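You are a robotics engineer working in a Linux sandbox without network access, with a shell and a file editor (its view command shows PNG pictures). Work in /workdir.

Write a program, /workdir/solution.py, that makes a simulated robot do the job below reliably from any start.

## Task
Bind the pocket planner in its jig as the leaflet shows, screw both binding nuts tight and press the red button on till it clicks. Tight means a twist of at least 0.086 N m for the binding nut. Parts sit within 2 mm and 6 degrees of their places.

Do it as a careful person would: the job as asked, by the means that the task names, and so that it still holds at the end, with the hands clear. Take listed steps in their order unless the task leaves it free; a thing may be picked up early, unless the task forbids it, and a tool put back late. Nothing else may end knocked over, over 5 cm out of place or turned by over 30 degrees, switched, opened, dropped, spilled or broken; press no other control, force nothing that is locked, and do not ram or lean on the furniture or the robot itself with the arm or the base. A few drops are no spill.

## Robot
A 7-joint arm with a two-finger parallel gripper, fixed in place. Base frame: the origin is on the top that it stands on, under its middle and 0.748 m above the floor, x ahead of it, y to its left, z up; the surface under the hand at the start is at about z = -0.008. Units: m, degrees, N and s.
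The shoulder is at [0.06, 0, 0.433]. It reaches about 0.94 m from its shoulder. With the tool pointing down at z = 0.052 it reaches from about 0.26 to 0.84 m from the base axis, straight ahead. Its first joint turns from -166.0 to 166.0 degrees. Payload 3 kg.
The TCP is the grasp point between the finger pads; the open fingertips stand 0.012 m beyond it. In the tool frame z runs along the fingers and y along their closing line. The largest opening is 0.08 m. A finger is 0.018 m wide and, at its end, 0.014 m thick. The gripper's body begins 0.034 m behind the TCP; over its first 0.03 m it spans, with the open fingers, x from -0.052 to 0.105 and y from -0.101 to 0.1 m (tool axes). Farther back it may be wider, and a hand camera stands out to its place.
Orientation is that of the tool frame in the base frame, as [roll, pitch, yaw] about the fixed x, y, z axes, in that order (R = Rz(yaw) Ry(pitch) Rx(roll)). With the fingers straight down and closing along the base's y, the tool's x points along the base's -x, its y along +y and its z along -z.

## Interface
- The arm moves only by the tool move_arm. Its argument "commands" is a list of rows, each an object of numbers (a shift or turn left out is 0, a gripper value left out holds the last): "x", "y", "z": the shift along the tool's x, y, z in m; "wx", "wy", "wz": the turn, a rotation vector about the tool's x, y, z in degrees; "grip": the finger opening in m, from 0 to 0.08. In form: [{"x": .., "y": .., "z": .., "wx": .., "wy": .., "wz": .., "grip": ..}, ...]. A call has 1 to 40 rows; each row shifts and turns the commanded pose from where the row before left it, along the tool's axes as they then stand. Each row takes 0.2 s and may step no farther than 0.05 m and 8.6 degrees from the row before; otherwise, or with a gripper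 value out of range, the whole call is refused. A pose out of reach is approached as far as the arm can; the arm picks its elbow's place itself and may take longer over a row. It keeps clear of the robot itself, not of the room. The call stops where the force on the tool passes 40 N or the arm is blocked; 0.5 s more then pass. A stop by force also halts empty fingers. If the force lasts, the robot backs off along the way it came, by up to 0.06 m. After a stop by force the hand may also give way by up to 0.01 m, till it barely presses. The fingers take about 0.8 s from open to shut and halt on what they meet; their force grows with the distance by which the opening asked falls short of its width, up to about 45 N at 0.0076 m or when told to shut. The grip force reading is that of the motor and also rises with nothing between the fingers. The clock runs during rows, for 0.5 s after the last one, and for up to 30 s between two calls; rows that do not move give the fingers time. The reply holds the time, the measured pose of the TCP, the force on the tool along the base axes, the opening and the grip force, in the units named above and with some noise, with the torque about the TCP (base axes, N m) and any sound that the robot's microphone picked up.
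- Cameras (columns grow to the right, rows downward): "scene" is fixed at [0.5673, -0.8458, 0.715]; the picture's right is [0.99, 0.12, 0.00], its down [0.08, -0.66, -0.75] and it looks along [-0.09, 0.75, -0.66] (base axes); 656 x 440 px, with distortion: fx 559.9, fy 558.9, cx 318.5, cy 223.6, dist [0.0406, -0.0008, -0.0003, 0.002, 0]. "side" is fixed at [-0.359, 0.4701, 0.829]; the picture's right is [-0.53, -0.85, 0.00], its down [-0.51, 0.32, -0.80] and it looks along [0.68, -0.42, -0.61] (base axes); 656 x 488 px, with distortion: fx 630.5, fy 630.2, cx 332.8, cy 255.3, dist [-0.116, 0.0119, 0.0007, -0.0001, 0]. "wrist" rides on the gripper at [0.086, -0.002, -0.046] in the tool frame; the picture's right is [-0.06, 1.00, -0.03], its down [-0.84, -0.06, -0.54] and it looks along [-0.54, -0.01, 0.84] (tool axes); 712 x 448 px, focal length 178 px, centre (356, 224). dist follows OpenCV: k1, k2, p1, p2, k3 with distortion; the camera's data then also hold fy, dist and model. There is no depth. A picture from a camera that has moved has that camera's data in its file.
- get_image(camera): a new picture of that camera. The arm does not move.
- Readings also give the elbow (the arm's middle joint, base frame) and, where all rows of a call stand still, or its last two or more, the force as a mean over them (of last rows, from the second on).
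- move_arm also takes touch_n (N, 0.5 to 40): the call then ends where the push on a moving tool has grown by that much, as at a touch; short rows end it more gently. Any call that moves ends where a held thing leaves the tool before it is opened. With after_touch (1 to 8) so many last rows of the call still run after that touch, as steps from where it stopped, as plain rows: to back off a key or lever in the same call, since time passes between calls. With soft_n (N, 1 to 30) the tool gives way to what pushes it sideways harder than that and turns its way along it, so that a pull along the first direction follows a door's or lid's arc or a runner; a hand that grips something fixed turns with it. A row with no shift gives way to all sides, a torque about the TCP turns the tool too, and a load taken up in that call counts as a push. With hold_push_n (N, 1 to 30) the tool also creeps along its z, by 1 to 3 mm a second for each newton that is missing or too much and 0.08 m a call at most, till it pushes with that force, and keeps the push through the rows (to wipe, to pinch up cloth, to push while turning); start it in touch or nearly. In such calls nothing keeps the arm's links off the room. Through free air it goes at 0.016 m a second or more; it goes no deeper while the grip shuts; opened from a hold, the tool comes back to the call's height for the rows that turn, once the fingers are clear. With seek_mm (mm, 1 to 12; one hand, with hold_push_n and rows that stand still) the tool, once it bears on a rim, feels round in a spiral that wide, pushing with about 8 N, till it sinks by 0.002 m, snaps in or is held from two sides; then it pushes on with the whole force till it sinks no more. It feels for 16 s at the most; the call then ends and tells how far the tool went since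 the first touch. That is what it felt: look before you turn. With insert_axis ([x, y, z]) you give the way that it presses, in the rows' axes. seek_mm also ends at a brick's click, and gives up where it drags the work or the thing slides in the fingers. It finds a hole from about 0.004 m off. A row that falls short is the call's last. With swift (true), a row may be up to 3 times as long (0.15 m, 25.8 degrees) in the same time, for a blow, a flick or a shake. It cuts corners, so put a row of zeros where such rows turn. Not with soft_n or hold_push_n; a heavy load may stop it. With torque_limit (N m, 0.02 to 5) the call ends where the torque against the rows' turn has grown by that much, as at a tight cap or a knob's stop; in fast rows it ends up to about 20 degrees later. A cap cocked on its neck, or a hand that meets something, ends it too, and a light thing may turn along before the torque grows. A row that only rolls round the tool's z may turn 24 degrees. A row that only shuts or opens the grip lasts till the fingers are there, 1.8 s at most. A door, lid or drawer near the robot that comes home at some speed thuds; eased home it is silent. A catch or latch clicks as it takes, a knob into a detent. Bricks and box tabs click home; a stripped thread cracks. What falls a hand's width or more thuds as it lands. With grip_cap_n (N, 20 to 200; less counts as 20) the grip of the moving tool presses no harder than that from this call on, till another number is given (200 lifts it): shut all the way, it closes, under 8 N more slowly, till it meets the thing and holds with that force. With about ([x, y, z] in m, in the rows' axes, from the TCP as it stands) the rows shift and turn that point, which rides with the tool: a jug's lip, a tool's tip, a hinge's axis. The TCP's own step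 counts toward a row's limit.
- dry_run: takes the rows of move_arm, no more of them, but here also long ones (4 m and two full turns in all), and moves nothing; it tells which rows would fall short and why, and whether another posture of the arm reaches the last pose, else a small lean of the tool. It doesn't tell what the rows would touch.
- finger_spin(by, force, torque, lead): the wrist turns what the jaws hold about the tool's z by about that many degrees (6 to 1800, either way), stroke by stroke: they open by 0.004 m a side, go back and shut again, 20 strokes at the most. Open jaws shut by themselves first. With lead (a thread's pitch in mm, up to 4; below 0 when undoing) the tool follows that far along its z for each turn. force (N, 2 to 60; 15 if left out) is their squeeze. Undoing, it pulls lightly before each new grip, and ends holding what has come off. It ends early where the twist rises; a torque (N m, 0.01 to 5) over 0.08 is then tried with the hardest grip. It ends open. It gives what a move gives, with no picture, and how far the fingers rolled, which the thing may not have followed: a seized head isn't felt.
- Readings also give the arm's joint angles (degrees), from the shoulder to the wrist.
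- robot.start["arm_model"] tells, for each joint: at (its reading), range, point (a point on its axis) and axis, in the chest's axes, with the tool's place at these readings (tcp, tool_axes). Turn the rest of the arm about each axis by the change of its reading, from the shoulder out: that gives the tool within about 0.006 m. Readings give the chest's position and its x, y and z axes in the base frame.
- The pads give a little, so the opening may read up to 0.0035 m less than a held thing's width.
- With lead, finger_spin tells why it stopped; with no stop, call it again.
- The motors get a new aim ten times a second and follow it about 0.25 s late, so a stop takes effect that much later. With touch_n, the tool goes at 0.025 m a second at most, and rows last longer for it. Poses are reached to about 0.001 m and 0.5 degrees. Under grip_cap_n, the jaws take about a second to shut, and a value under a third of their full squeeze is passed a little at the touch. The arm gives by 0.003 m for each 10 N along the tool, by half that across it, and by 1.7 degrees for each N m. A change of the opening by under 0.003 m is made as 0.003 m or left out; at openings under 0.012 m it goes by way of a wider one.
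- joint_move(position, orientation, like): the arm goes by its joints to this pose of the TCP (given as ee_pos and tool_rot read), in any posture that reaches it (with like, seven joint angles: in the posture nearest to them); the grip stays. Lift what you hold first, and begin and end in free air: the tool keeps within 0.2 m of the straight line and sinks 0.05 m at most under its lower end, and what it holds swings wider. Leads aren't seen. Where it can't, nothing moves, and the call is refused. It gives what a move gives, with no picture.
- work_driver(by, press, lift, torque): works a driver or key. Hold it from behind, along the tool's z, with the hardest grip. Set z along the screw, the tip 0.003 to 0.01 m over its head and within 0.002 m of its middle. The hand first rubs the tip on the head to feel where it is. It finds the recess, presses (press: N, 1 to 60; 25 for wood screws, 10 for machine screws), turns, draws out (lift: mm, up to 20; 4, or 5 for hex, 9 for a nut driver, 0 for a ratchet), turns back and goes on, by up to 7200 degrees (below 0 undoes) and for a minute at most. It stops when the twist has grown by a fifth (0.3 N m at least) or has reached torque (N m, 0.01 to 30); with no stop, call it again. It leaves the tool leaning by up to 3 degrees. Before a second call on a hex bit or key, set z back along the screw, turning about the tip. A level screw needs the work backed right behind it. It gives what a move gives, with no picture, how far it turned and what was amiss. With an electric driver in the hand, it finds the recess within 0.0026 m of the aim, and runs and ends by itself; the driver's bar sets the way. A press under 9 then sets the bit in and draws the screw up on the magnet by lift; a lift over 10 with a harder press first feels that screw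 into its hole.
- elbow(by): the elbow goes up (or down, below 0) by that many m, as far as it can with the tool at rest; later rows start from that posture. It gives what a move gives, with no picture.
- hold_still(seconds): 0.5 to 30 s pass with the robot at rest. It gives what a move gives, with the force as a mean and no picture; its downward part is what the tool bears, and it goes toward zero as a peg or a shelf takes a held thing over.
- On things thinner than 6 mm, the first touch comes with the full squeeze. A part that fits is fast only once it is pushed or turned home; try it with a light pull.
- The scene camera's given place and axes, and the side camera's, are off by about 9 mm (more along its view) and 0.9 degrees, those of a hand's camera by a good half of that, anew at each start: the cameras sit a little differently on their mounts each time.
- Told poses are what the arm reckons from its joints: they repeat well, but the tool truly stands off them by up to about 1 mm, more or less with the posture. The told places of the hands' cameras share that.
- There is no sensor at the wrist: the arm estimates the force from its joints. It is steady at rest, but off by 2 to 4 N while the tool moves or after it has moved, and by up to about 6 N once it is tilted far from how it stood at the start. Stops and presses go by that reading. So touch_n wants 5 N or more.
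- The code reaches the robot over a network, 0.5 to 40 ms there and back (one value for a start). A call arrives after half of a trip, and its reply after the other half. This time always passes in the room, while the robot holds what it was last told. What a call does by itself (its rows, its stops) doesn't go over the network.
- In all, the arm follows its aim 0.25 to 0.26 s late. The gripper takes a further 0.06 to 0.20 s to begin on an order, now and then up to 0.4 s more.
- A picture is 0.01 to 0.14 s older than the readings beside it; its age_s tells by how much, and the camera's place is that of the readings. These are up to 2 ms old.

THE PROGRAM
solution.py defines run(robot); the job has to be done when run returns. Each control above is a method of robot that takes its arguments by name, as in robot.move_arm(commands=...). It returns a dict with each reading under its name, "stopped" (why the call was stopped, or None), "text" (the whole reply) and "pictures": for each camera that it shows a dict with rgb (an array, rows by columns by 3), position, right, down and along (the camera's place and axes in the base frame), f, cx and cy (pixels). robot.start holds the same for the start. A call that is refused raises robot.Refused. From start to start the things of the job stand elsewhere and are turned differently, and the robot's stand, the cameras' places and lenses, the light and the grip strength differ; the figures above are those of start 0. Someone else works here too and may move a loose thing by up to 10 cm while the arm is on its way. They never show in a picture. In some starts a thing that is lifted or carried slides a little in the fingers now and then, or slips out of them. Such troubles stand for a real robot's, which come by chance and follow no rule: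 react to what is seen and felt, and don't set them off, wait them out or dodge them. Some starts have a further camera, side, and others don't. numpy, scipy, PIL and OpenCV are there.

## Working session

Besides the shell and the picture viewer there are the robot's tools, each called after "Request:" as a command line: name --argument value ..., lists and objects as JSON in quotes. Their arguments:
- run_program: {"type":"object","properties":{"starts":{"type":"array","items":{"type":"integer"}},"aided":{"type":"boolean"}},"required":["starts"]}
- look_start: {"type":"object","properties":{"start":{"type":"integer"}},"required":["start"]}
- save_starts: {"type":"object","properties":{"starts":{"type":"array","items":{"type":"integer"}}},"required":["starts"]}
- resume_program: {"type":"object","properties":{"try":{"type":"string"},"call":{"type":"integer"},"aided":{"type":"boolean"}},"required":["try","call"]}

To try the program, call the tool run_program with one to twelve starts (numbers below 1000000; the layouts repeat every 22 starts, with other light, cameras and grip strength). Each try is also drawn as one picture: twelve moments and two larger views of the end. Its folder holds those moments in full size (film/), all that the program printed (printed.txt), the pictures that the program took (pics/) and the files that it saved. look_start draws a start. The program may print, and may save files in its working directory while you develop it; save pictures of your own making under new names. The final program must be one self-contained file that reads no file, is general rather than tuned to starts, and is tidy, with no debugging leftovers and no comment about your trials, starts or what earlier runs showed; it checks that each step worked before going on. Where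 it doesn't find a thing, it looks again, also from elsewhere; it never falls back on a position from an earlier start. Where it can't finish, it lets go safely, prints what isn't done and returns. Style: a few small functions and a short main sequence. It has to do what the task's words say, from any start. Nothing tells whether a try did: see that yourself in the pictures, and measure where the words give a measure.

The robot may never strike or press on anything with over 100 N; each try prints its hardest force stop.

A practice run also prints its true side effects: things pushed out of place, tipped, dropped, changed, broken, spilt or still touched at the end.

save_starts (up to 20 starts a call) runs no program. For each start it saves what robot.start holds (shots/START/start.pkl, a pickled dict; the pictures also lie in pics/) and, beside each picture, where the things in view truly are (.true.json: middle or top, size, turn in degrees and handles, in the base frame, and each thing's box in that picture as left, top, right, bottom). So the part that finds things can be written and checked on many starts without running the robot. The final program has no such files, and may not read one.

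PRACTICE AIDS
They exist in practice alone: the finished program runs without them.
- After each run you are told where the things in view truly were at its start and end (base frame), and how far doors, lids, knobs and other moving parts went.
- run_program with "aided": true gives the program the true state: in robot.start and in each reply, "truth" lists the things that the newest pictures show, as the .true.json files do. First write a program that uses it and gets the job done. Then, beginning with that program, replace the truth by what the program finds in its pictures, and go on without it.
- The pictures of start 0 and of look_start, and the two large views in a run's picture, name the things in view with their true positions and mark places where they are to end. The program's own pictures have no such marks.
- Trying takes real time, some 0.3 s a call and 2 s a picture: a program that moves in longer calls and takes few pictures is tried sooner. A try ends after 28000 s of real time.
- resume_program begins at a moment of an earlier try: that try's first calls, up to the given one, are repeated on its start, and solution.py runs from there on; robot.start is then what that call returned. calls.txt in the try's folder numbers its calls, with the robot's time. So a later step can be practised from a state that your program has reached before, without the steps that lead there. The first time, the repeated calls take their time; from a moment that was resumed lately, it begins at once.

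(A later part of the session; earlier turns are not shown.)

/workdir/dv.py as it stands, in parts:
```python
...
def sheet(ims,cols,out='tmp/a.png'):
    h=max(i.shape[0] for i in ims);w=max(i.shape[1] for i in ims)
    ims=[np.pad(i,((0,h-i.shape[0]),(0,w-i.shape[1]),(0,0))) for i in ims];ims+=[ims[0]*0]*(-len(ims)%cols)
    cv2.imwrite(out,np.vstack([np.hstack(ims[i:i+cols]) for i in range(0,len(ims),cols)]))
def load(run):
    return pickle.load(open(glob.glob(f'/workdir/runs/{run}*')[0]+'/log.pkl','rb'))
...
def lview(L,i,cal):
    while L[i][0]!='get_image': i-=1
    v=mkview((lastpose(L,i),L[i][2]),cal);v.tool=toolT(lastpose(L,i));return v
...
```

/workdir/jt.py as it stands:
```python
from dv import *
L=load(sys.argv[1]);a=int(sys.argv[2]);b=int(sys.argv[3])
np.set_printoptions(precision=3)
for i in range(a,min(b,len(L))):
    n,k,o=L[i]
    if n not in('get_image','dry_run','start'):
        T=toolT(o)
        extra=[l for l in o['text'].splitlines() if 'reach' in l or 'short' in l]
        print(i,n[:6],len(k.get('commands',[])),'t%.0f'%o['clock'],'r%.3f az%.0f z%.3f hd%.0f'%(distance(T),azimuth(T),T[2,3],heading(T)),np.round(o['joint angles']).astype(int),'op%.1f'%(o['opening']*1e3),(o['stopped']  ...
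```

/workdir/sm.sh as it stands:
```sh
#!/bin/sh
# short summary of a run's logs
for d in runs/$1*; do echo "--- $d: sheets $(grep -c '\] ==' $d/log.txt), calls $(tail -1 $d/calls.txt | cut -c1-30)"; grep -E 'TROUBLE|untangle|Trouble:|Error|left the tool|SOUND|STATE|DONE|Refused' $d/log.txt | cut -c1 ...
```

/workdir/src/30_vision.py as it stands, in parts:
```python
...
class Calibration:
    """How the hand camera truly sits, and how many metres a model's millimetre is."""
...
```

Request:
run_program --starts '[15,16,9,14]' --aided true

```text
start 15: the program ran to its end; ended at 551 s after 341 calls; force stops 0; side effects: none; picture: runs/011_start15/film.png
truly, at the start (base frame, m): binding jig middle [0.535, -0.038, 0.017], turned -42.0 degrees; back cover middle [0.349, -0.036, 0.038], turned 126.0 degrees; page block middle [0.34, 0.224, 0.018], turned 121.0 degrees; pink divider middle [0.628, -0.329, 0.017], turned 151.0 degrees; page block middle [0.408, 0.155, 0.018], turned 150.0 degrees; purple divider middle [0.552, -0.272, 0.017], turned 120.0 degrees; page block middle [0.699, -0.378, 0.018], turned 136.0 degrees; green divider middle [0.794, -0.269, 0.017], turned -7.0 degrees; page block middle [0.236, 0.123, 0.018], turned 126.0 degrees; yellow divider middle [0.712, -0.208, 0.017], turned -23.0 degrees; page block middle [0.475, 0.079, 0.018], turned 147.0 degrees; orange divider middle [0.648, -0.154, 0.017], turned -36.0 degrees; front cover middle [0.296, 0.049, 0.02], turned 134.0 degrees; binding nut middle [0.372, -0.132, 0.013], turned -25.0 degrees; binding nut middle [0.418, -0.204, 0.013], turned 103.0 degrees; cover button middle [0.395, -0.161, 0.012], turned -90.0 degrees
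truly, at the end (base frame, m): binding jig middle [0.535, -0.038, 0.017], turned -42.0 degrees; back cover middle [0.534, -0.038, 0.051], turned -42.0 degrees; page block middle [0.534, -0.037, 0.039], turned -42.0 degrees; pink divider middle [0.531, -0.041, 0.037], turned -42.0 degrees; page block middle [0.458, 0.029, 0.014], turned 133.0 degrees; purple divider middle [0.532, -0.041, 0.042], turned -42.0 degrees; page block middle [0.535, -0.038, 0.045], turned -42.0 degrees; green divider middle [0.531, -0.04, 0.048], turned -42.0 degrees; page block middle [0.534, -0.038, 0.051], turned -42.0 degrees; yellow divider middle [0.532, -0.041, 0.054], turned -42.0 degrees; page block middle [0.535, -0.038, 0.034], turned -42.0 degrees; orange divider middle [0.648, -0.154, 0.017], turned -36.0 degrees; front cover middle [0.296, 0.05, 0.02], turned 134.0 degrees; binding nut middle [0.372, -0.132, 0.013], turned -25.0 degrees; binding nut middle [0.418, -0.204, 0.013], turned 103.0 degrees; cover button middle [0.395, -0.161, 0.012], turned -90.0 degrees
975, in run
    try: _run(_Spy(robot))
         ~~~~^^^^^^^^^^^^^
  File "solution.py", line 947, in run
    stacker.add(sheet)
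    ~~~~~~~~~~~^^^^^^^
  File "solution.py", line 936, in add
    raise Trouble(f"the {sheet.name} is not in the jig")
<run_path>.Trouble: the page block is not in the jig

start 16: the program ran to its end; ended at 260 s after 133 calls; force stops 0; side effects: none; picture: runs/011_start16/film.png
truly, at the start (base frame, m): binding jig middle [0.35, 0.378, 0.007], turned 8.0 degrees; back cover middle [0.212, 0.276, 0.029], turned 10.0 degrees; page block middle [0.029, 0.403, 0.009], turned -20.0 degrees; pink divider middle [0.699, 0.398, 0.008], turned 163.0 degrees; page block middle [0.696, 0.257, 0.009], turned -17.0 degrees; purple divider middle [0.603, 0.255, 0.008], turned -18.0 degrees; page block middle [0.213, 0.408, 0.009], turned -8.0 degrees; green divider middle [0.608, 0.401, 0.008], turned -13.0 degrees; page block middle [0.031, 0.26, 0.009], turned -10.0 degrees; yellow divider middle [0.504, 0.263, 0.008], turned 10.0 degrees; page block middle [0.125, 0.267, 0.009], turned 10.0 degrees; orange divider middle [0.514, 0.407, 0.008], turned -9.0 degrees; front cover middle [0.12, 0.406, 0.011], turned -9.0 degrees; binding nut middle [0.308, 0.193, -0.004], turned -166.0 degrees; binding nut middle [0.38, 0.244, 0.004], turned -37.0 degrees; cover button middle [0.419, 0.233, 0.003], turned 162.0 degrees
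truly, at the end (base frame, m): binding jig middle [0.35, 0.378, 0.007], turned 8.0 degrees; back cover middle [0.351, 0.378, 0.043], turned 8.0 degrees; page block middle [0.029, 0.403, 0.009], turned -20.0 degrees; pink divider middle [0.699, 0.398, 0.008], turned 163.0 degrees; page block middle [0.696, 0.257, 0.009], turned -17.0 degrees; purple divider middle [0.603, 0.255, 0.008], turned -18.0 degrees; page block middle [0.213, 0.408, 0.009], turned -8.0 degrees; green divider middle [0.608, 0.401, 0.008], turned -13.0 degrees; page block middle [0.031, 0.26, 0.009], turned -10.0 degrees; yellow divider middle [0.504, 0.263, 0.008], turned 10.0 degrees; page block middle [0.125, 0.267, 0.009], turned 10.0 degrees; orange divider middle [0.514, 0.407, 0.008], turned -9.0 degrees; front cover middle [0.12, 0.406, 0.011], turned -9.0 degrees; binding nut middle [0.308, 0.193, -0.004], turned -166.0 degrees; binding nut middle [0.38, 0.244, 0.004], turned -37.0 degrees; cover button middle [0.419, 0.233, 0.003], turned 162.0 degrees
975, in run
    try: _run(_Spy(robot))
         ~~~~^^^^^^^^^^^^^
  File "solution.py", line 947, in run
    stacker.add(sheet)
    ~~~~~~~~~~~^^^^^^^
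  File "solution.py", line 936, in add
    raise Trouble(f"the {sheet.name} is not in the jig")
<run_path>.Trouble: the back cover is not in the jig

start 9: the program ran to its end; ended at 247 s after 172 calls; force stops 0; side effects: pl block0 is still touched; picture: runs/011_start9/film.png
truly, at the start (base frame, m): binding jig middle [0.362, 0.383, 0.012], turned 16.0 degrees; back cover middle [0.201, 0.297, 0.032], turned -147.0 degrees; page block middle [0.019, 0.421, 0.015], turned 15.0 degrees; pink divider middle [0.661, 0.475, 0.013], turned -154.0 degrees; page block middle [0.106, 0.425, 0.015], turned 5.0 degrees; purple divider middle [0.517, 0.302, 0.013], turned -164.0 degrees; page block middle [0.187, 0.434, 0.015], turned -167.0 degrees; green divider middle [0.49, 0.44, 0.013], turned -171.0 degrees; page block middle [0.025, 0.283, 0.015], turned -157.0 degrees; yellow divider middle [0.573, 0.453, 0.013], turned -160.0 degrees; page block middle [0.688, 0.34, 0.015], turned 162.0 degrees; orange divider middle [0.609, 0.312, 0.013], turned 160.0 degrees; front cover middle [0.116, 0.289, 0.016], turned 19.0 degrees; binding nut middle [0.33, 0.243, 0.01], turned -111.0 degrees; binding nut middle [0.408, 0.241, 0.01], turned -118.0 degrees; cover button middle [0.361, 0.233, 0.009], turned 73.0 degrees
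truly, at the end (base frame, m): binding jig middle [0.362, 0.383, 0.012], turned 16.0 degrees; back cover middle [0.362, 0.384, 0.042], turned 16.0 degrees; page block middle [0.362, 0.385, 0.08], turned 16.0 degrees; pink divider middle [0.363, 0.381, 0.031], turned 16.0 degrees; page block middle [0.362, 0.384, 0.033], turned 16.0 degrees; purple divider middle [0.362, 0.38, 0.036], turned 16.0 degrees; page block middle [0.362, 0.384, 0.028], turned 16.0 degrees; green divider middle [0.49, 0.44, 0.013], turned -171.0 degrees; page block middle [0.025, 0.283, 0.015], turned -157.0 degrees; yellow divider middle [0.573, 0.453, 0.013], turned -160.0 degrees; page block middle [0.688, 0.34, 0.015], turned 162.0 degrees; orange divider middle [0.609, 0.312, 0.013], turned 160.0 degrees; front cover middle [0.116, 0.289, 0.016], turned 19.0 degrees; binding nut middle [0.33, 0.243, 0.01], turned -111.0 degrees; binding nut middle [0.408, 0.241, 0.01], turned -118.0 degrees; cover button middle [0.361, 0.233, 0.009], turned 73.0 degrees
3, in f
    o = getattr(s.r, n)(**k); _LOG.append((n, k, o))
           ~~~~~~~~~~~~^^
Refused: it found no way there; nothing moved

start 14: the program ran to its end; ended at 246 s after 146 calls; force stops 0; side effects: none; picture: runs/011_start14/film.png
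truly, at the start (base frame, m): binding jig middle [0.397, 0.371, 0.009], turned 13.0 degrees; back cover middle [0.257, 0.272, 0.03], turned 59.0 degrees; page block middle [0.052, 0.385, 0.012], turned -180.0 degrees; pink divider middle [0.552, 0.272, 0.011], turned 15.0 degrees; page block middle [0.143, 0.394, 0.012], turned -9.0 degrees; purple divider middle [0.532, 0.419, 0.011], turned 12.0 degrees; page block middle [0.742, 0.301, 0.012], turned -168.0 degrees; green divider middle [0.644, 0.285, 0.011], turned -176.0 degrees; page block middle [0.069, 0.245, 0.012], turned -170.0 degrees; yellow divider middle [0.712, 0.444, 0.011], turned 161.0 degrees; page block middle [0.163, 0.254, 0.012], turned -148.0 degrees; orange divider middle [0.622, 0.427, 0.011], turned -176.0 degrees; front cover middle [0.234, 0.41, 0.013], turned 14.0 degrees; binding nut middle [0.364, 0.222, 0.007], turned -82.0 degrees; binding nut middle [0.455, 0.224, 0.007], turned 18.0 degrees; cover button middle [0.399, 0.218, 0.006], turned -89.0 degrees
truly, at the end (base frame, m): binding jig middle [0.368, 0.38, 0.009], turned 19.0 degrees; back cover middle [0.369, 0.38, 0.039], turned 19.0 degrees; page block middle [0.052, 0.384, 0.012], turned 180.0 degrees; pink divider middle [0.369, 0.376, 0.027], turned 20.0 degrees; page block middle [0.369, 0.38, 0.025], turned 19.0 degrees; purple divider middle [0.532, 0.419, 0.011], turned 12.0 degrees; page block middle [0.742, 0.301, 0.012], turned -168.0 degrees; green divider middle [0.644, 0.285, 0.011], turned -176.0 degrees; page block middle [0.067, 0.244, 0.012], turned -171.0 degrees; yellow divider middle [0.712, 0.444, 0.011], turned 161.0 degrees; page block middle [0.161, 0.253, 0.012], turned -148.0 degrees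; orange divider middle [0.622, 0.427, 0.011], turned -176.0 degrees; front cover middle [0.234, 0.408, 0.013], turned 14.0 degrees; binding nut middle [0.364, 0.222, 0.007], turned -82.0 degrees; binding nut middle [0.455, 0.224, 0.007], turned 18.0 degrees; cover button middle [0.399, 0.218, 0.006], turned -89.0 degrees
5, in run
    try: _run(_Spy(robot))
         ~~~~^^^^^^^^^^^^^
  File "solution.py", line 947, in run
    stacker.add(sheet)
    ~~~~~~~~~~~^^^^^^^
  File "solution.py", line 936, in add
    raise Trouble(f"the {sheet.name} is not in the jig")
<run_path>.Trouble: the pink divider is not in the jig
```

```bash
cd /workdir && ./sm.sh 011
```

```text
--- runs/011_start14: sheets 6, calls 146 245.9 s get_image
[139] TROUBLE stopped in row 15: the arm was blocked (hand on something outside); the commanded pose is now the measured one
[142] TROUBLE stopped in row 12: the arm was blocked (hand on something outside); the commanded pose is now the measured one
[145] TROUBLE stopped in row 12: the arm was blocked (hand on something outside); the commanded pose is now the measured one
<run_path>.Trouble: the pink divider is not in the jig
--- runs/011_start15: sheets 14, calls 341 551.2 s get_image
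[109]    STOP move_arm stopped in row 27: the held thing left the tool; the commanded pose is now the measured one [-0.2, 1.5, -0.
[109] TROUBLE stopped in row 27: the held thing left the tool; the commanded pose is now the measured one
[310] TROUBLE the page block is out of reach
[320] TROUBLE the page block is out of reach
[330] TROUBLE the page block is out of reach
[340] TROUBLE the page block is out of reach
<run_path>.Trouble: the page block is not in the jig
--- runs/011_start16: sheets 4, calls 133 259.7 s get_image
[76] TROUBLE the back cover is not to be seen
[104] TROUBLE the back cover is not to be seen
[132] TROUBLE the back cover is not to be seen
<run_path>.Trouble: the back cover is not in the jig
--- runs/011_start9: sheets 6, calls 171 246.9 s move_arm
[172] untangle [-119.2, -48.7, 157.7, 107.0, -127.9, -32.5, -106.0]
    self.arm.untangle()
  File "solution.py", line 453, in untangle
Refused: it found no way there; nothing moved
```

```bash
cd /workdir && grep -h check runs/011_start16/log.txt | cut -c1-160; echo; python3 jt.py 011_start9 140 172; grep plan runs/011_start9/log.txt | tail -1; echo; sed -n '/^\[11[0-9]\]/,$p' runs/011_start14/log.txt | grep -v settle | cut -c1-170 | head -40; python3 jt.py 011_start14 130 146
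```

```text
[50]     check [ 0.74  0.58  3.66  2.62 -0.85 -0.28] 0.8739 0.4658 cover posts [-1.28 -0.58 -2.79] 0.3725 0.2626
[78]     check [ 0.61  0.7   3.85  2.76 -0.71 -0.21] 0.8889 0.6239 cover posts [ 0.12 -1.33 -0.39] 0.3469 0.5
[106]     check [ 0.38  0.64  4.74  2.82 -0.85 -0.26] 0.9145 0.6923 cover posts [-0.57  1.66 -1.13] 0.6327 0.2321
[134]     check [ 0.37  0.62  4.77  2.71 -0.87 -0.23] 0.8889 0.7547 cover posts [-0.18 -1.37 -0.54] 0.4694 0.4808

141 move_a 1 t224 r0.489 az52 z0.047 hd-74 [ -76  -56  137  125   78   34 -106] op59.4 
142 move_a 3 t225 r0.489 az52 z0.087 hd-74 [ -72  -51  132  128   74   36 -103] op59.4 
143 move_a 5 t226 r0.517 az56 z0.122 hd-74 [-63 -56 124 122  54  47 -81] op59.4 
145 move_a 11 t230 r0.466 az95 z0.118 hd-84 [-59 -30 157 132  22  34 -16] op59.4 
162 move_a 1 t231 r0.466 az95 z0.118 hd-84 [-59 -30 157 132  22  34 -16] op59.4 
163 move_a 27 t238 r0.422 az95 z0.066 hd105 [ -68  -41  152  138  -74  -21 -119] op59.4 
165 move_a 3 t239 r0.422 az96 z0.038 hd105 [ -62  -49  148  138  -63  -28 -125] op59.4 
166 move_a 11 t241 r0.422 az95 z0.025 hd105 [ -62  -52  148  137  -61  -30 -126] op59.4 
167 move_a 1 t242 r0.422 az95 z0.025 hd105 [ -62  -52  148  137  -61  -30 -126] op51.4 
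168 move_a 14 t246 r0.489 az52 z0.089 hd106 [-119  -49  158  107 -128  -32 -106] op51.4 
171 move_a 3 t247 r0.488 az52 z0.090 hd106 [-119  -49  158  107 -128  -32 -106] op51.4 
[162]   plan Grasp(side=90, offset=0, lean=10, roll=0, skew=0) r 0.4241 tilt [ 0.17 -0.32] z 18.61

[110]     jig [-0.28  0.2   0.   -0.02] 1 0.9583
[110]     check [ 0.51  0.24  1.98 -0.26 -1.76 -0.01] 0.9918 0.7917 page posts [0.66 0.11 0.01] 0.8 0.7447
[110] == pink divider
[112]     recognise [(0, 100, 0), (0, 100, 100), (5, 70, 0), (10, 70, 0), (25, 70, 0), (25, 70, 10), (85, 70, 0), (85, 70, 10), (90, 95, 10), (90, 95, 80)]
[114]   plan Grasp(side=-90, offset=0, lean=0, roll=0, skew=0) r 0.5628 tilt [-0.68  0.13] z 18.79
[117]     hover [ 0.04 -0.15 -0.33 -0.29 -0.3  -0.06] 1 1
[122]     held [ 0.32  0.15 -0.42 -0.05 -0.2  -0.02] 0.9479 0.9167
[122]     jig [ 0.19 -0.2   0.   -0.08] 0.9028 1
[126]     held [ 0.13  0.1   0.15 -0.04 -0.05  0.04] 0.9158 0.8958
[126]     jig [ 0.09 -0.08  0.    0.1 ] 0.9366 0.9655
[126]     lined [ 0.06  0.38 -0.13 -0.04 -0.28 -0.23]
[127]    STOP move_arm stopped in row 30: the force on the tool changed by as much as was asked; the commanded pose now lies on the row's line, as far along as the tool g
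[127]     lower left 0.7553 depth 29.56
[128]     held [-0.07 -0.17 -0.27  0.08  0.04 -0.04] 0.9368 0.8333
[128]     down [-0.52 -0.03  2.53  0.04 -0.24 -0.27]
[132]     jig [-0.44  0.26  0.    0.  ] 0.9955 0.9556
[132]     check [-0.06 -0.17  3.1  -2.03 -1.52  0.17] 0.9672 0.625 pink posts [ 0.69 -0.08 -0.03] 0.7674 0.5542
[132] == pink divider
[139]    STOP move_arm stopped in row 15: the arm was blocked (hand on something outside); the commanded pose is now the measured one [-0.5, 2.2, 0.6]
[139] TROUBLE stopped in row 15: the arm was blocked (hand on something outside); the commanded pose is now the measured one
[141]     jig [ 0.28 -0.06  0.   -0.01] 0.9955 0.9348
[141]     check [-0.55 -0.18  2.98 -1.59 -3.18  0.05] 0.9754 0.7708 pink posts [ 0.68 -0.22  0.1 ] 0.8043 0.7679
[141] == pink divider
[142]    STOP move_arm stopped in row 12: the arm was blocked (hand on something outside); the commanded pose is now the measured one [0.3, -6.1, 24.2]
[142] TROUBLE stopped in row 12: the arm was blocked (hand on something outside); the commanded pose is now the measured one
[144]     jig [ 0.18  0.18  0.   -0.  ] 1 0.9767
[144]     check [-0.47  0.02  3.24 -1.81 -2.26 -0.01] 0.9918 0.875 pink posts [ 0.63 -0.15 -0.04] 0.8837 0.7255
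[144] == pink divider
[145]    STOP move_arm stopped in row 12: the arm was blocked (hand on something outside); the commanded pose is now the measured one [-0.7, 1.9, 1.7]
[145] TROUBLE stopped in row 12: the arm was blocked (hand on something outside); the commanded pose is now the measured one
[147]     jig [-0.3   0.01  0.   -0.01] 0.9864 0.9348
[147]     check [-0.43 -0.04  3.06 -1.81 -2.29  0.24] 0.9344 0.8542 pink posts [ 0.65 -0.1   0.15] 0.8409 0.7547
[147] Traceback (most recent call last):
  File "solution.py", line 975, in run
    try: _run(_Spy(robot))
         ~~~~^^^^^^^^^^^^^
  File "solution.py", line 947, in run
    stacker.add(sheet)
    ~~~~~~~~~~~^^^^^^^
  File "solution.py", line 936, in add
130 move_a 5 t209 r0.514 az55 z0.120 hd-71 [-66 -52 128 124  50  42 -82] op58.8 
132 move_a 17 t213 r0.488 az51 z0.420 hd-129 [-42 -42  79 120  38  84 -30] op58.8 
134 move_a 5 t215 r0.368 az51 z0.420 hd-129 [ -1 -37  47 143  24  77 -23] op58.8 
136 move_a 4 t216 r0.289 az51 z0.419 hd-129 [  8 -52  38 154  26  82 -26] op58.8 
138 move_a 20 t230 r0.613 az83 z0.257 hd-100 [-53 -42 128 101  34  67 -18] op58.8 stopped in row 15: the arm was blocked (hand on so
139 move_a 13 t233 r0.529 az53 z0.119 hd-100 [-77 -48 133 119  43  46 -53] op58.8 
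141 move_a 17 t236 r0.635 az79 z0.215 hd-95 [-62 -48 133  95  35  66 -26] op58.8 stopped in row 12: the arm was blocked (hand on so
142 move_a 12 t239 r0.526 az54 z0.119 hd-95 [-77 -48 134 120  42  45 -56] op58.8 
144 move_a 17 t243 r0.622 az78 z0.214 hd-94 [-61 -47 132  99  35  64 -28] op58.8 stopped in row 12: the arm was blocked (hand on so
145 move_a 12 t246 r0.526 az54 z0.120 hd-94 [-77 -48 134 120  42  45 -56] op58.8 
```

View /workdir/runs/011_start14/film.png

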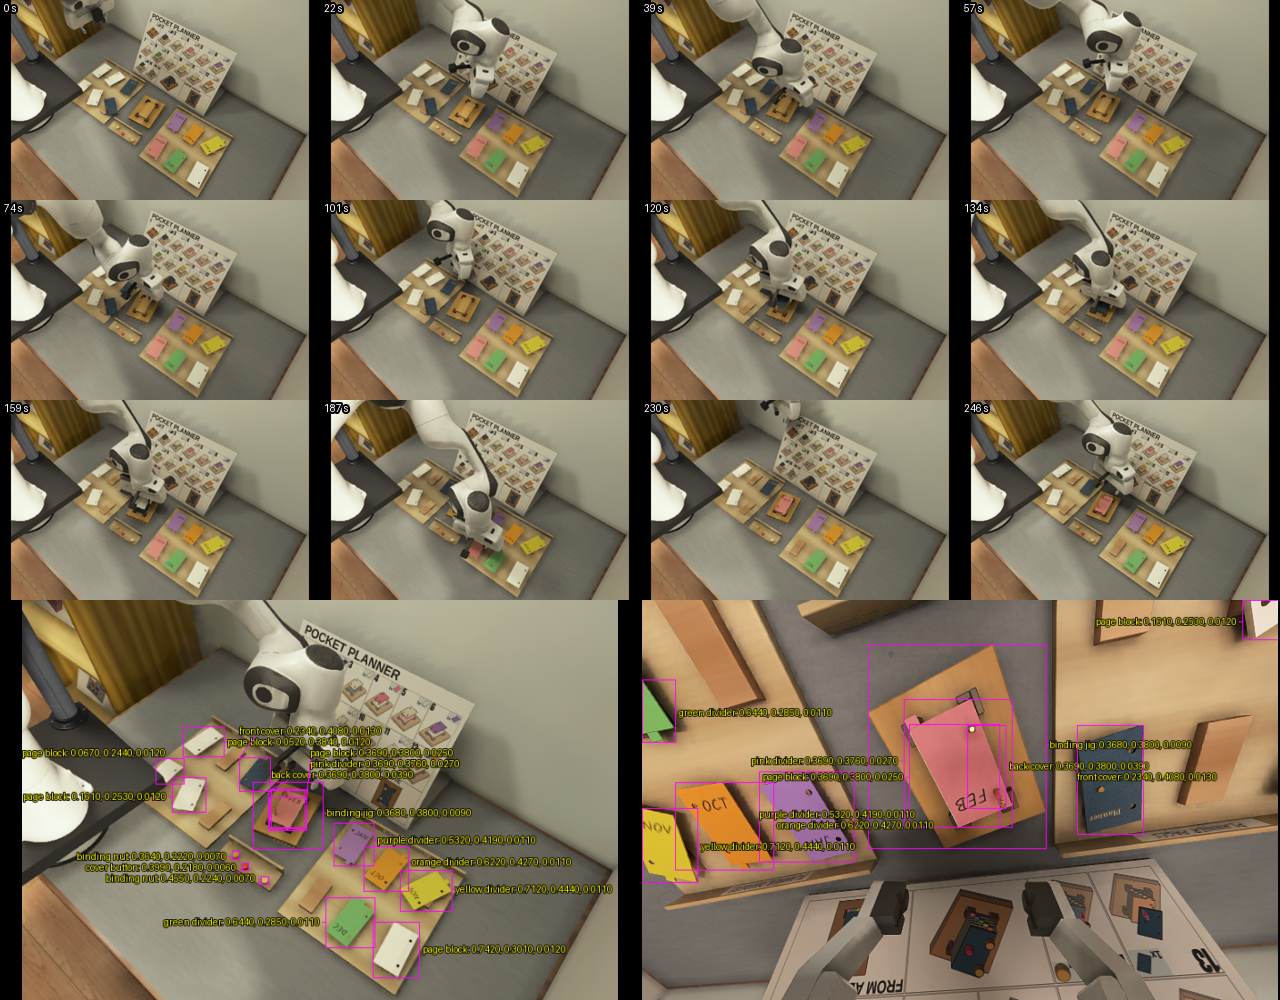

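```bash
cd /workdir && python3 jt.py 011_start9 0 141 | awk 'NR%2==1' | cut -c1-85;  sed -n '/^\[3[0-9]\]/,/^\[50\]/p' runs/011_start16/log.txt | cut -c1-150
```

```text
1 move_a 11 t13 r0.478 az38 z0.420 hd-142 [ 33  -6   5 125   0  70   0] op80.0 
5 move_a 1 t19 r0.488 az54 z0.213 hd-126 [ 41  20  12 124  -5  56   4] op0.0 
7 move_a 40 t25 r0.486 az52 z0.035 hd-126 [ 47  42   2 131 -14   7   9] op0.0 stopped
9 move_a 1 t28 r0.486 az52 z0.085 hd-126 [ 45  33   5 135 -13  12   8] op80.0 
12 move_a 4 t30 r0.490 az52 z0.083 hd-126 [ 45  34   5 134 -14  12   9] op80.0 
16 move_a 15 t37 r0.489 az52 z0.123 hd-87 [ 34  28  14 136 -23  17 -25] op80.0 
20 move_a 27 t47 r0.489 az52 z0.419 hd-128 [-36 -28  79 122  26  77 -21] op80.0 
24 move_a 4 t50 r0.289 az52 z0.419 hd-128 [  8 -52  38 154  26  82 -27] op80.0 
30 move_a 1 t63 r0.374 az64 z0.121 hd-116 [-62 -29 136 148  47  32 -33] op60.4 
33 move_a 3 t69 r0.330 az65 z0.036 hd123 [-59 -47 145 146 105  26  46] op60.4 
35 move_a 1 t73 r0.330 az65 z0.025 hd123 [-60 -49 146 144 107  27  45] op51.2 
39 move_a 5 t80 r0.488 az52 z0.089 hd-74 [-86 -41 146 131  59  25 -95] op51.2 
41 move_a 4 t83 r0.488 az51 z0.042 hd-74 [ -85  -51  146  125   71   27 -103] op51.2 
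44 move_a 4 t86 r0.487 az52 z0.042 hd-74 [ -85  -51  146  125   70   27 -102] op51.2 
47 move_a 8 t90 r0.488 az51 z0.035 hd-74 [ -85  -52  147  124   71   27 -102] op51.2 
50 move_a 3 t92 r0.487 az52 z0.075 hd-74 [-81 -47 142 128  67  29 -99] op59.2 
53 move_a 7 t96 r0.495 az74 z0.119 hd-107 [-52 -49 128 124  54  50 -35] op59.2 
58 move_a 24 t103 r0.453 az74 z0.066 hd104 [-55 -47 141 133  76  29  97] op59.2 
61 move_a 11 t107 r0.453 az74 z0.025 hd104 [-58 -54 144 128  84  29  92] op59.2 
64 move_a 28 t114 r0.489 az52 z0.091 hd-74 [-86 -41 146 130  59  26 -96] op51.4 
67 move_a 4 t117 r0.488 az52 z0.077 hd-74 [-86 -44 146 129  62  25 -97] op51.4 
70 move_a 34 t125 r0.489 az52 z0.040 hd-74 [ -84  -52  146  125   72   27 -103] op51.
73 move_a 3 t127 r0.488 az52 z0.080 hd-74 [ -80  -46  141  129   68   29 -100] op59.4
76 move_a 12 t132 r0.719 az38 z0.114 hd-142 [-113  -78  127   60   54   77  -19] op59
81 move_a 21 t138 r0.765 az38 z0.064 hd116 [-115  -89  121   51   69   67   82] op59.
84 move_a 11 t142 r0.766 az38 z0.024 hd116 [-119  -94  122   44   70   66   85] op59.
86 move_a 29 t149 r0.490 az52 z0.089 hd-74 [ -76  -47  137  129   69   32 -101] op51.
89 move_a 4 t152 r0.490 az52 z0.077 hd-74 [ -78  -49  138  128   69   32 -101] op51.4
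93 move_a 1 t160 r0.489 az52 z0.043 hd-74 [ -81  -53  142  125   73   31 -103] op59.4
95 move_a 5 t162 r0.515 az56 z0.123 hd-74 [-65 -52 127 123  50  44 -79] op59.4 
101 move_a 1 t166 r0.469 az84 z0.120 hd-96 [-54 -36 143 131  37  38 -26] op59.4 
104 move_a 3 t169 r0.427 az84 z0.038 hd-85 [-60 -44 156 134  75  17 -67] op59.4 
106 move_a 1 t173 r0.427 az84 z0.027 hd-85 [-59 -46 156 133  78  17 -69] op51.2 
109 move_a 4 t177 r0.489 az52 z0.091 hd-74 [-78 -46 138 129  67  31 -99] op51.2 
111 move_a 4 t180 r0.489 az52 z0.079 hd-74 [ -80  -47  140  128   68   30 -100] op51.
113 move_a 4 t182 r0.489 az52 z0.079 hd-74 [ -80  -47  140  128   68   30 -100] op51.
116 move_a 30 t190 r0.489 az52 z0.046 hd-74 [ -83  -51  144  125   72   29 -103] op51
119 move_a 3 t192 r0.489 az52 z0.086 hd-74 [ -79  -46  139  129   67   31 -100] op59.
122 move_a 12 t197 r0.594 az33 z0.112 hd-147 [-98 -65 124 101  59  65 -33] op59.2 
127 move_a 18 t202 r0.547 az33 z0.063 hd107 [-88 -70 123 115  83  53  59] op59.2 
130 move_a 11 t206 r0.547 az33 z0.023 hd107 [-90 -74 127 111  86  51  58] op59.2 
133 move_a 28 t213 r0.489 az52 z0.088 hd-74 [ -72  -51  132  128   74   37 -103] op51
136 move_a 4 t216 r0.490 az52 z0.075 hd-73 [ -73  -53  134  127   75   35 -104] op51.
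139 move_a 24 t223 r0.489 az52 z0.048 hd-74 [ -76  -56  137  125   78   34 -106] op51
[31]     recognise [(0, 75, 0), (0, 75, 10), (0, 80, 10), (0, 80, 20), (0, 85, 10), (0, 90, 0), (0, 90, 10), (0, 95, 0), (0, 95, 10), (0, 95, 30), (0,
[33]   plan Grasp(side=-90, offset=0, lean=0, roll=0, skew=0) r 0.3153 tilt [-0.18 -0.24] z 17.78
[36]     hover [ 0.08 -0.43 -0.65  0.   -0.12  0.09] 0.9709 0.6782
[41]     held [-0.04  0.81 -0.28  0.04 -0.44 -0.07] 0.785 0.6053
[41]     jig [-0.45 -0.09  0.    0.01] 1 0.8037
[43]       settle [-0.11 -0.17]
[44]     held [ 0.02  0.07  0.06 -0.07 -0.05 -0.06] 0.7075 0.6106
[44]     jig [-0.24 -0.01  0.   -0.04] 0.8895 0.8537
[44]     lined [ 0.16 -0.09 -0.8  -0.16 -0.22 -0.36]
[45]    STOP move_arm stopped in row 8: the force on the tool changed by as much as was asked; the commanded pose now lies on the row's line, as far a
[45]     lower left 1.148 depth 2.398
[46]     held [ 0.32 -0.44  0.19  2.75 -0.27  0.01] 0.6364 0.7647
[46]     down [ 0.93  0.37  2.79  2.88 -0.7  -0.34]
[50]     jig [0.38 0.3  0.   0.12] 0.9909 0.3879
```

```bash
cd /workdir && python3 jt.py 011_start15 26 200 | awk '$3>8' | cut -c1-85 | head -30; python3 - <<'E'
from dv import *
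L=load('011_start15')
idx=[i for i in range(100,312) if L[i][0]=='get_image']
print(idx[:6],idx[-6:])
sheet([lview(L,i,Calibration()).rgb[...,::-1] for i in (110,309)],2)
E
```

```text
27 move_a 10 t64 r0.338 az-7 z0.123 hd173 [-24  16  13 157 -14  19  10] op79.8 
32 move_a 38 t75 r0.292 az-7 z0.070 hd37 [ -49   33   21  153 -106   12 -141] op66.8 
35 move_a 11 t79 r0.292 az-7 z0.030 hd37 [ -50   42   22  147 -117   16 -132] op66.8 
38 move_a 29 t86 r0.477 az-5 z0.104 hd-132 [-17  30   9 138 -20  14 -38] op57.5 
47 move_a 9 t97 r0.476 az-5 z0.042 hd-132 [-13  40   4 133 -22   7 -36] op57.5 
58 move_a 33 t111 r0.424 az11 z0.070 hd57 [ -29   38   28  139  -71   18 -174] op65.5
61 move_a 11 t115 r0.424 az11 z0.030 hd57 [ -25   45   22  134  -78   16 -168] op65.5
63 move_a 28 t122 r0.476 az-5 z0.105 hd-132 [-13  29   6 139 -13  12 -44] op57.5 
69 move_a 39 t135 r0.477 az-5 z0.046 hd-132 [-10  39   3 134 -14   6 -42] op57.5 stop
75 move_a 13 t142 r0.703 az-30 z0.116 hd150 [-24  60 -10  71  10  62  -5] op65.5 
80 move_a 17 t147 r0.656 az-31 z0.067 hd62 [ -9  56 -22  96  33  34  68] op65.5 
83 move_a 11 t151 r0.657 az-30 z0.028 hd62 [-11  61 -20  92  34  33  68] op65.5 
85 move_a 25 t158 r0.476 az-5 z0.101 hd-132 [-13  30   6 138 -14  12 -43] op57.8 
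91 move_a 34 t169 r0.477 az-4 z0.049 hd-131 [-10  39   3 134 -16   7 -41] op57.8 stop
102 move_a 33 t183 r0.382 az24 z0.071 hd60 [ -11   34   21  144  -77   13 -157] op65.
105 move_a 11 t187 r0.382 az24 z0.030 hd60 [  -7   42   16  138  -88   11 -148] op65.
108 move_a 30 t194 r0.466 az-3 z0.104 hd-116 [-11  29   6 140 -13  11 -57] op25.4 sto
111 move_a 10 t198 r0.401 az39 z0.120 hd-141 [ 29  22   8 146  -7  25   5] op0.0 
116 move_a 28 t207 r0.359 az39 z0.070 hd32 [  13   32   11  147  -78    6 -111] op66.
119 move_a 11 t211 r0.359 az39 z0.030 hd32 [ 18  40   6 140 -93   4 -96] op66.6 
122 move_a 26 t218 r0.477 az-5 z0.104 hd-132 [ -9  29   3 138  -8  12 -47] op57.5 
128 move_a 33 t229 r0.478 az-4 z0.052 hd-132 [ -8  38   2 135  -9   7 -46] op57.5 sto
134 move_a 12 t235 r0.607 az-29 z0.117 hd151 [-17  44 -14 102  13  48  -8] op65.5 
139 move_a 20 t241 r0.560 az-29 z0.068 hd30 [  2  48 -27 117  48  26  88] op65.5 
142 move_a 11 t245 r0.560 az-29 z0.028 hd30 [  0  54 -24 113  52  24  86] op65.5 
144 move_a 29 t253 r0.476 az-5 z0.103 hd-131 [-10  30   4 138  -9  13 -46] op57.5 
159 move_a 29 t268 r0.478 az-4 z0.084 hd-130 [-12  33   5 136 -10  12 -48] op57.5 sto
163 move_a 28 t272 r0.478 az-5 z0.083 hd-131 [-13  33   6 136  -9  11 -48] op57.5 sto
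167 move_a 28 t277 r0.479 az-5 z0.084 hd-131 [-13  33   6 137  -9  10 -48] op57.5 sto
176 move_a 29 t289 r0.477 az-4 z0.075 hd-131 [-13  35   6 137 -10   8 -48] op57.5 sto
[103, 110, 112, 117, 123, 127] [301, 303, 305, 307, 309, 311]
```

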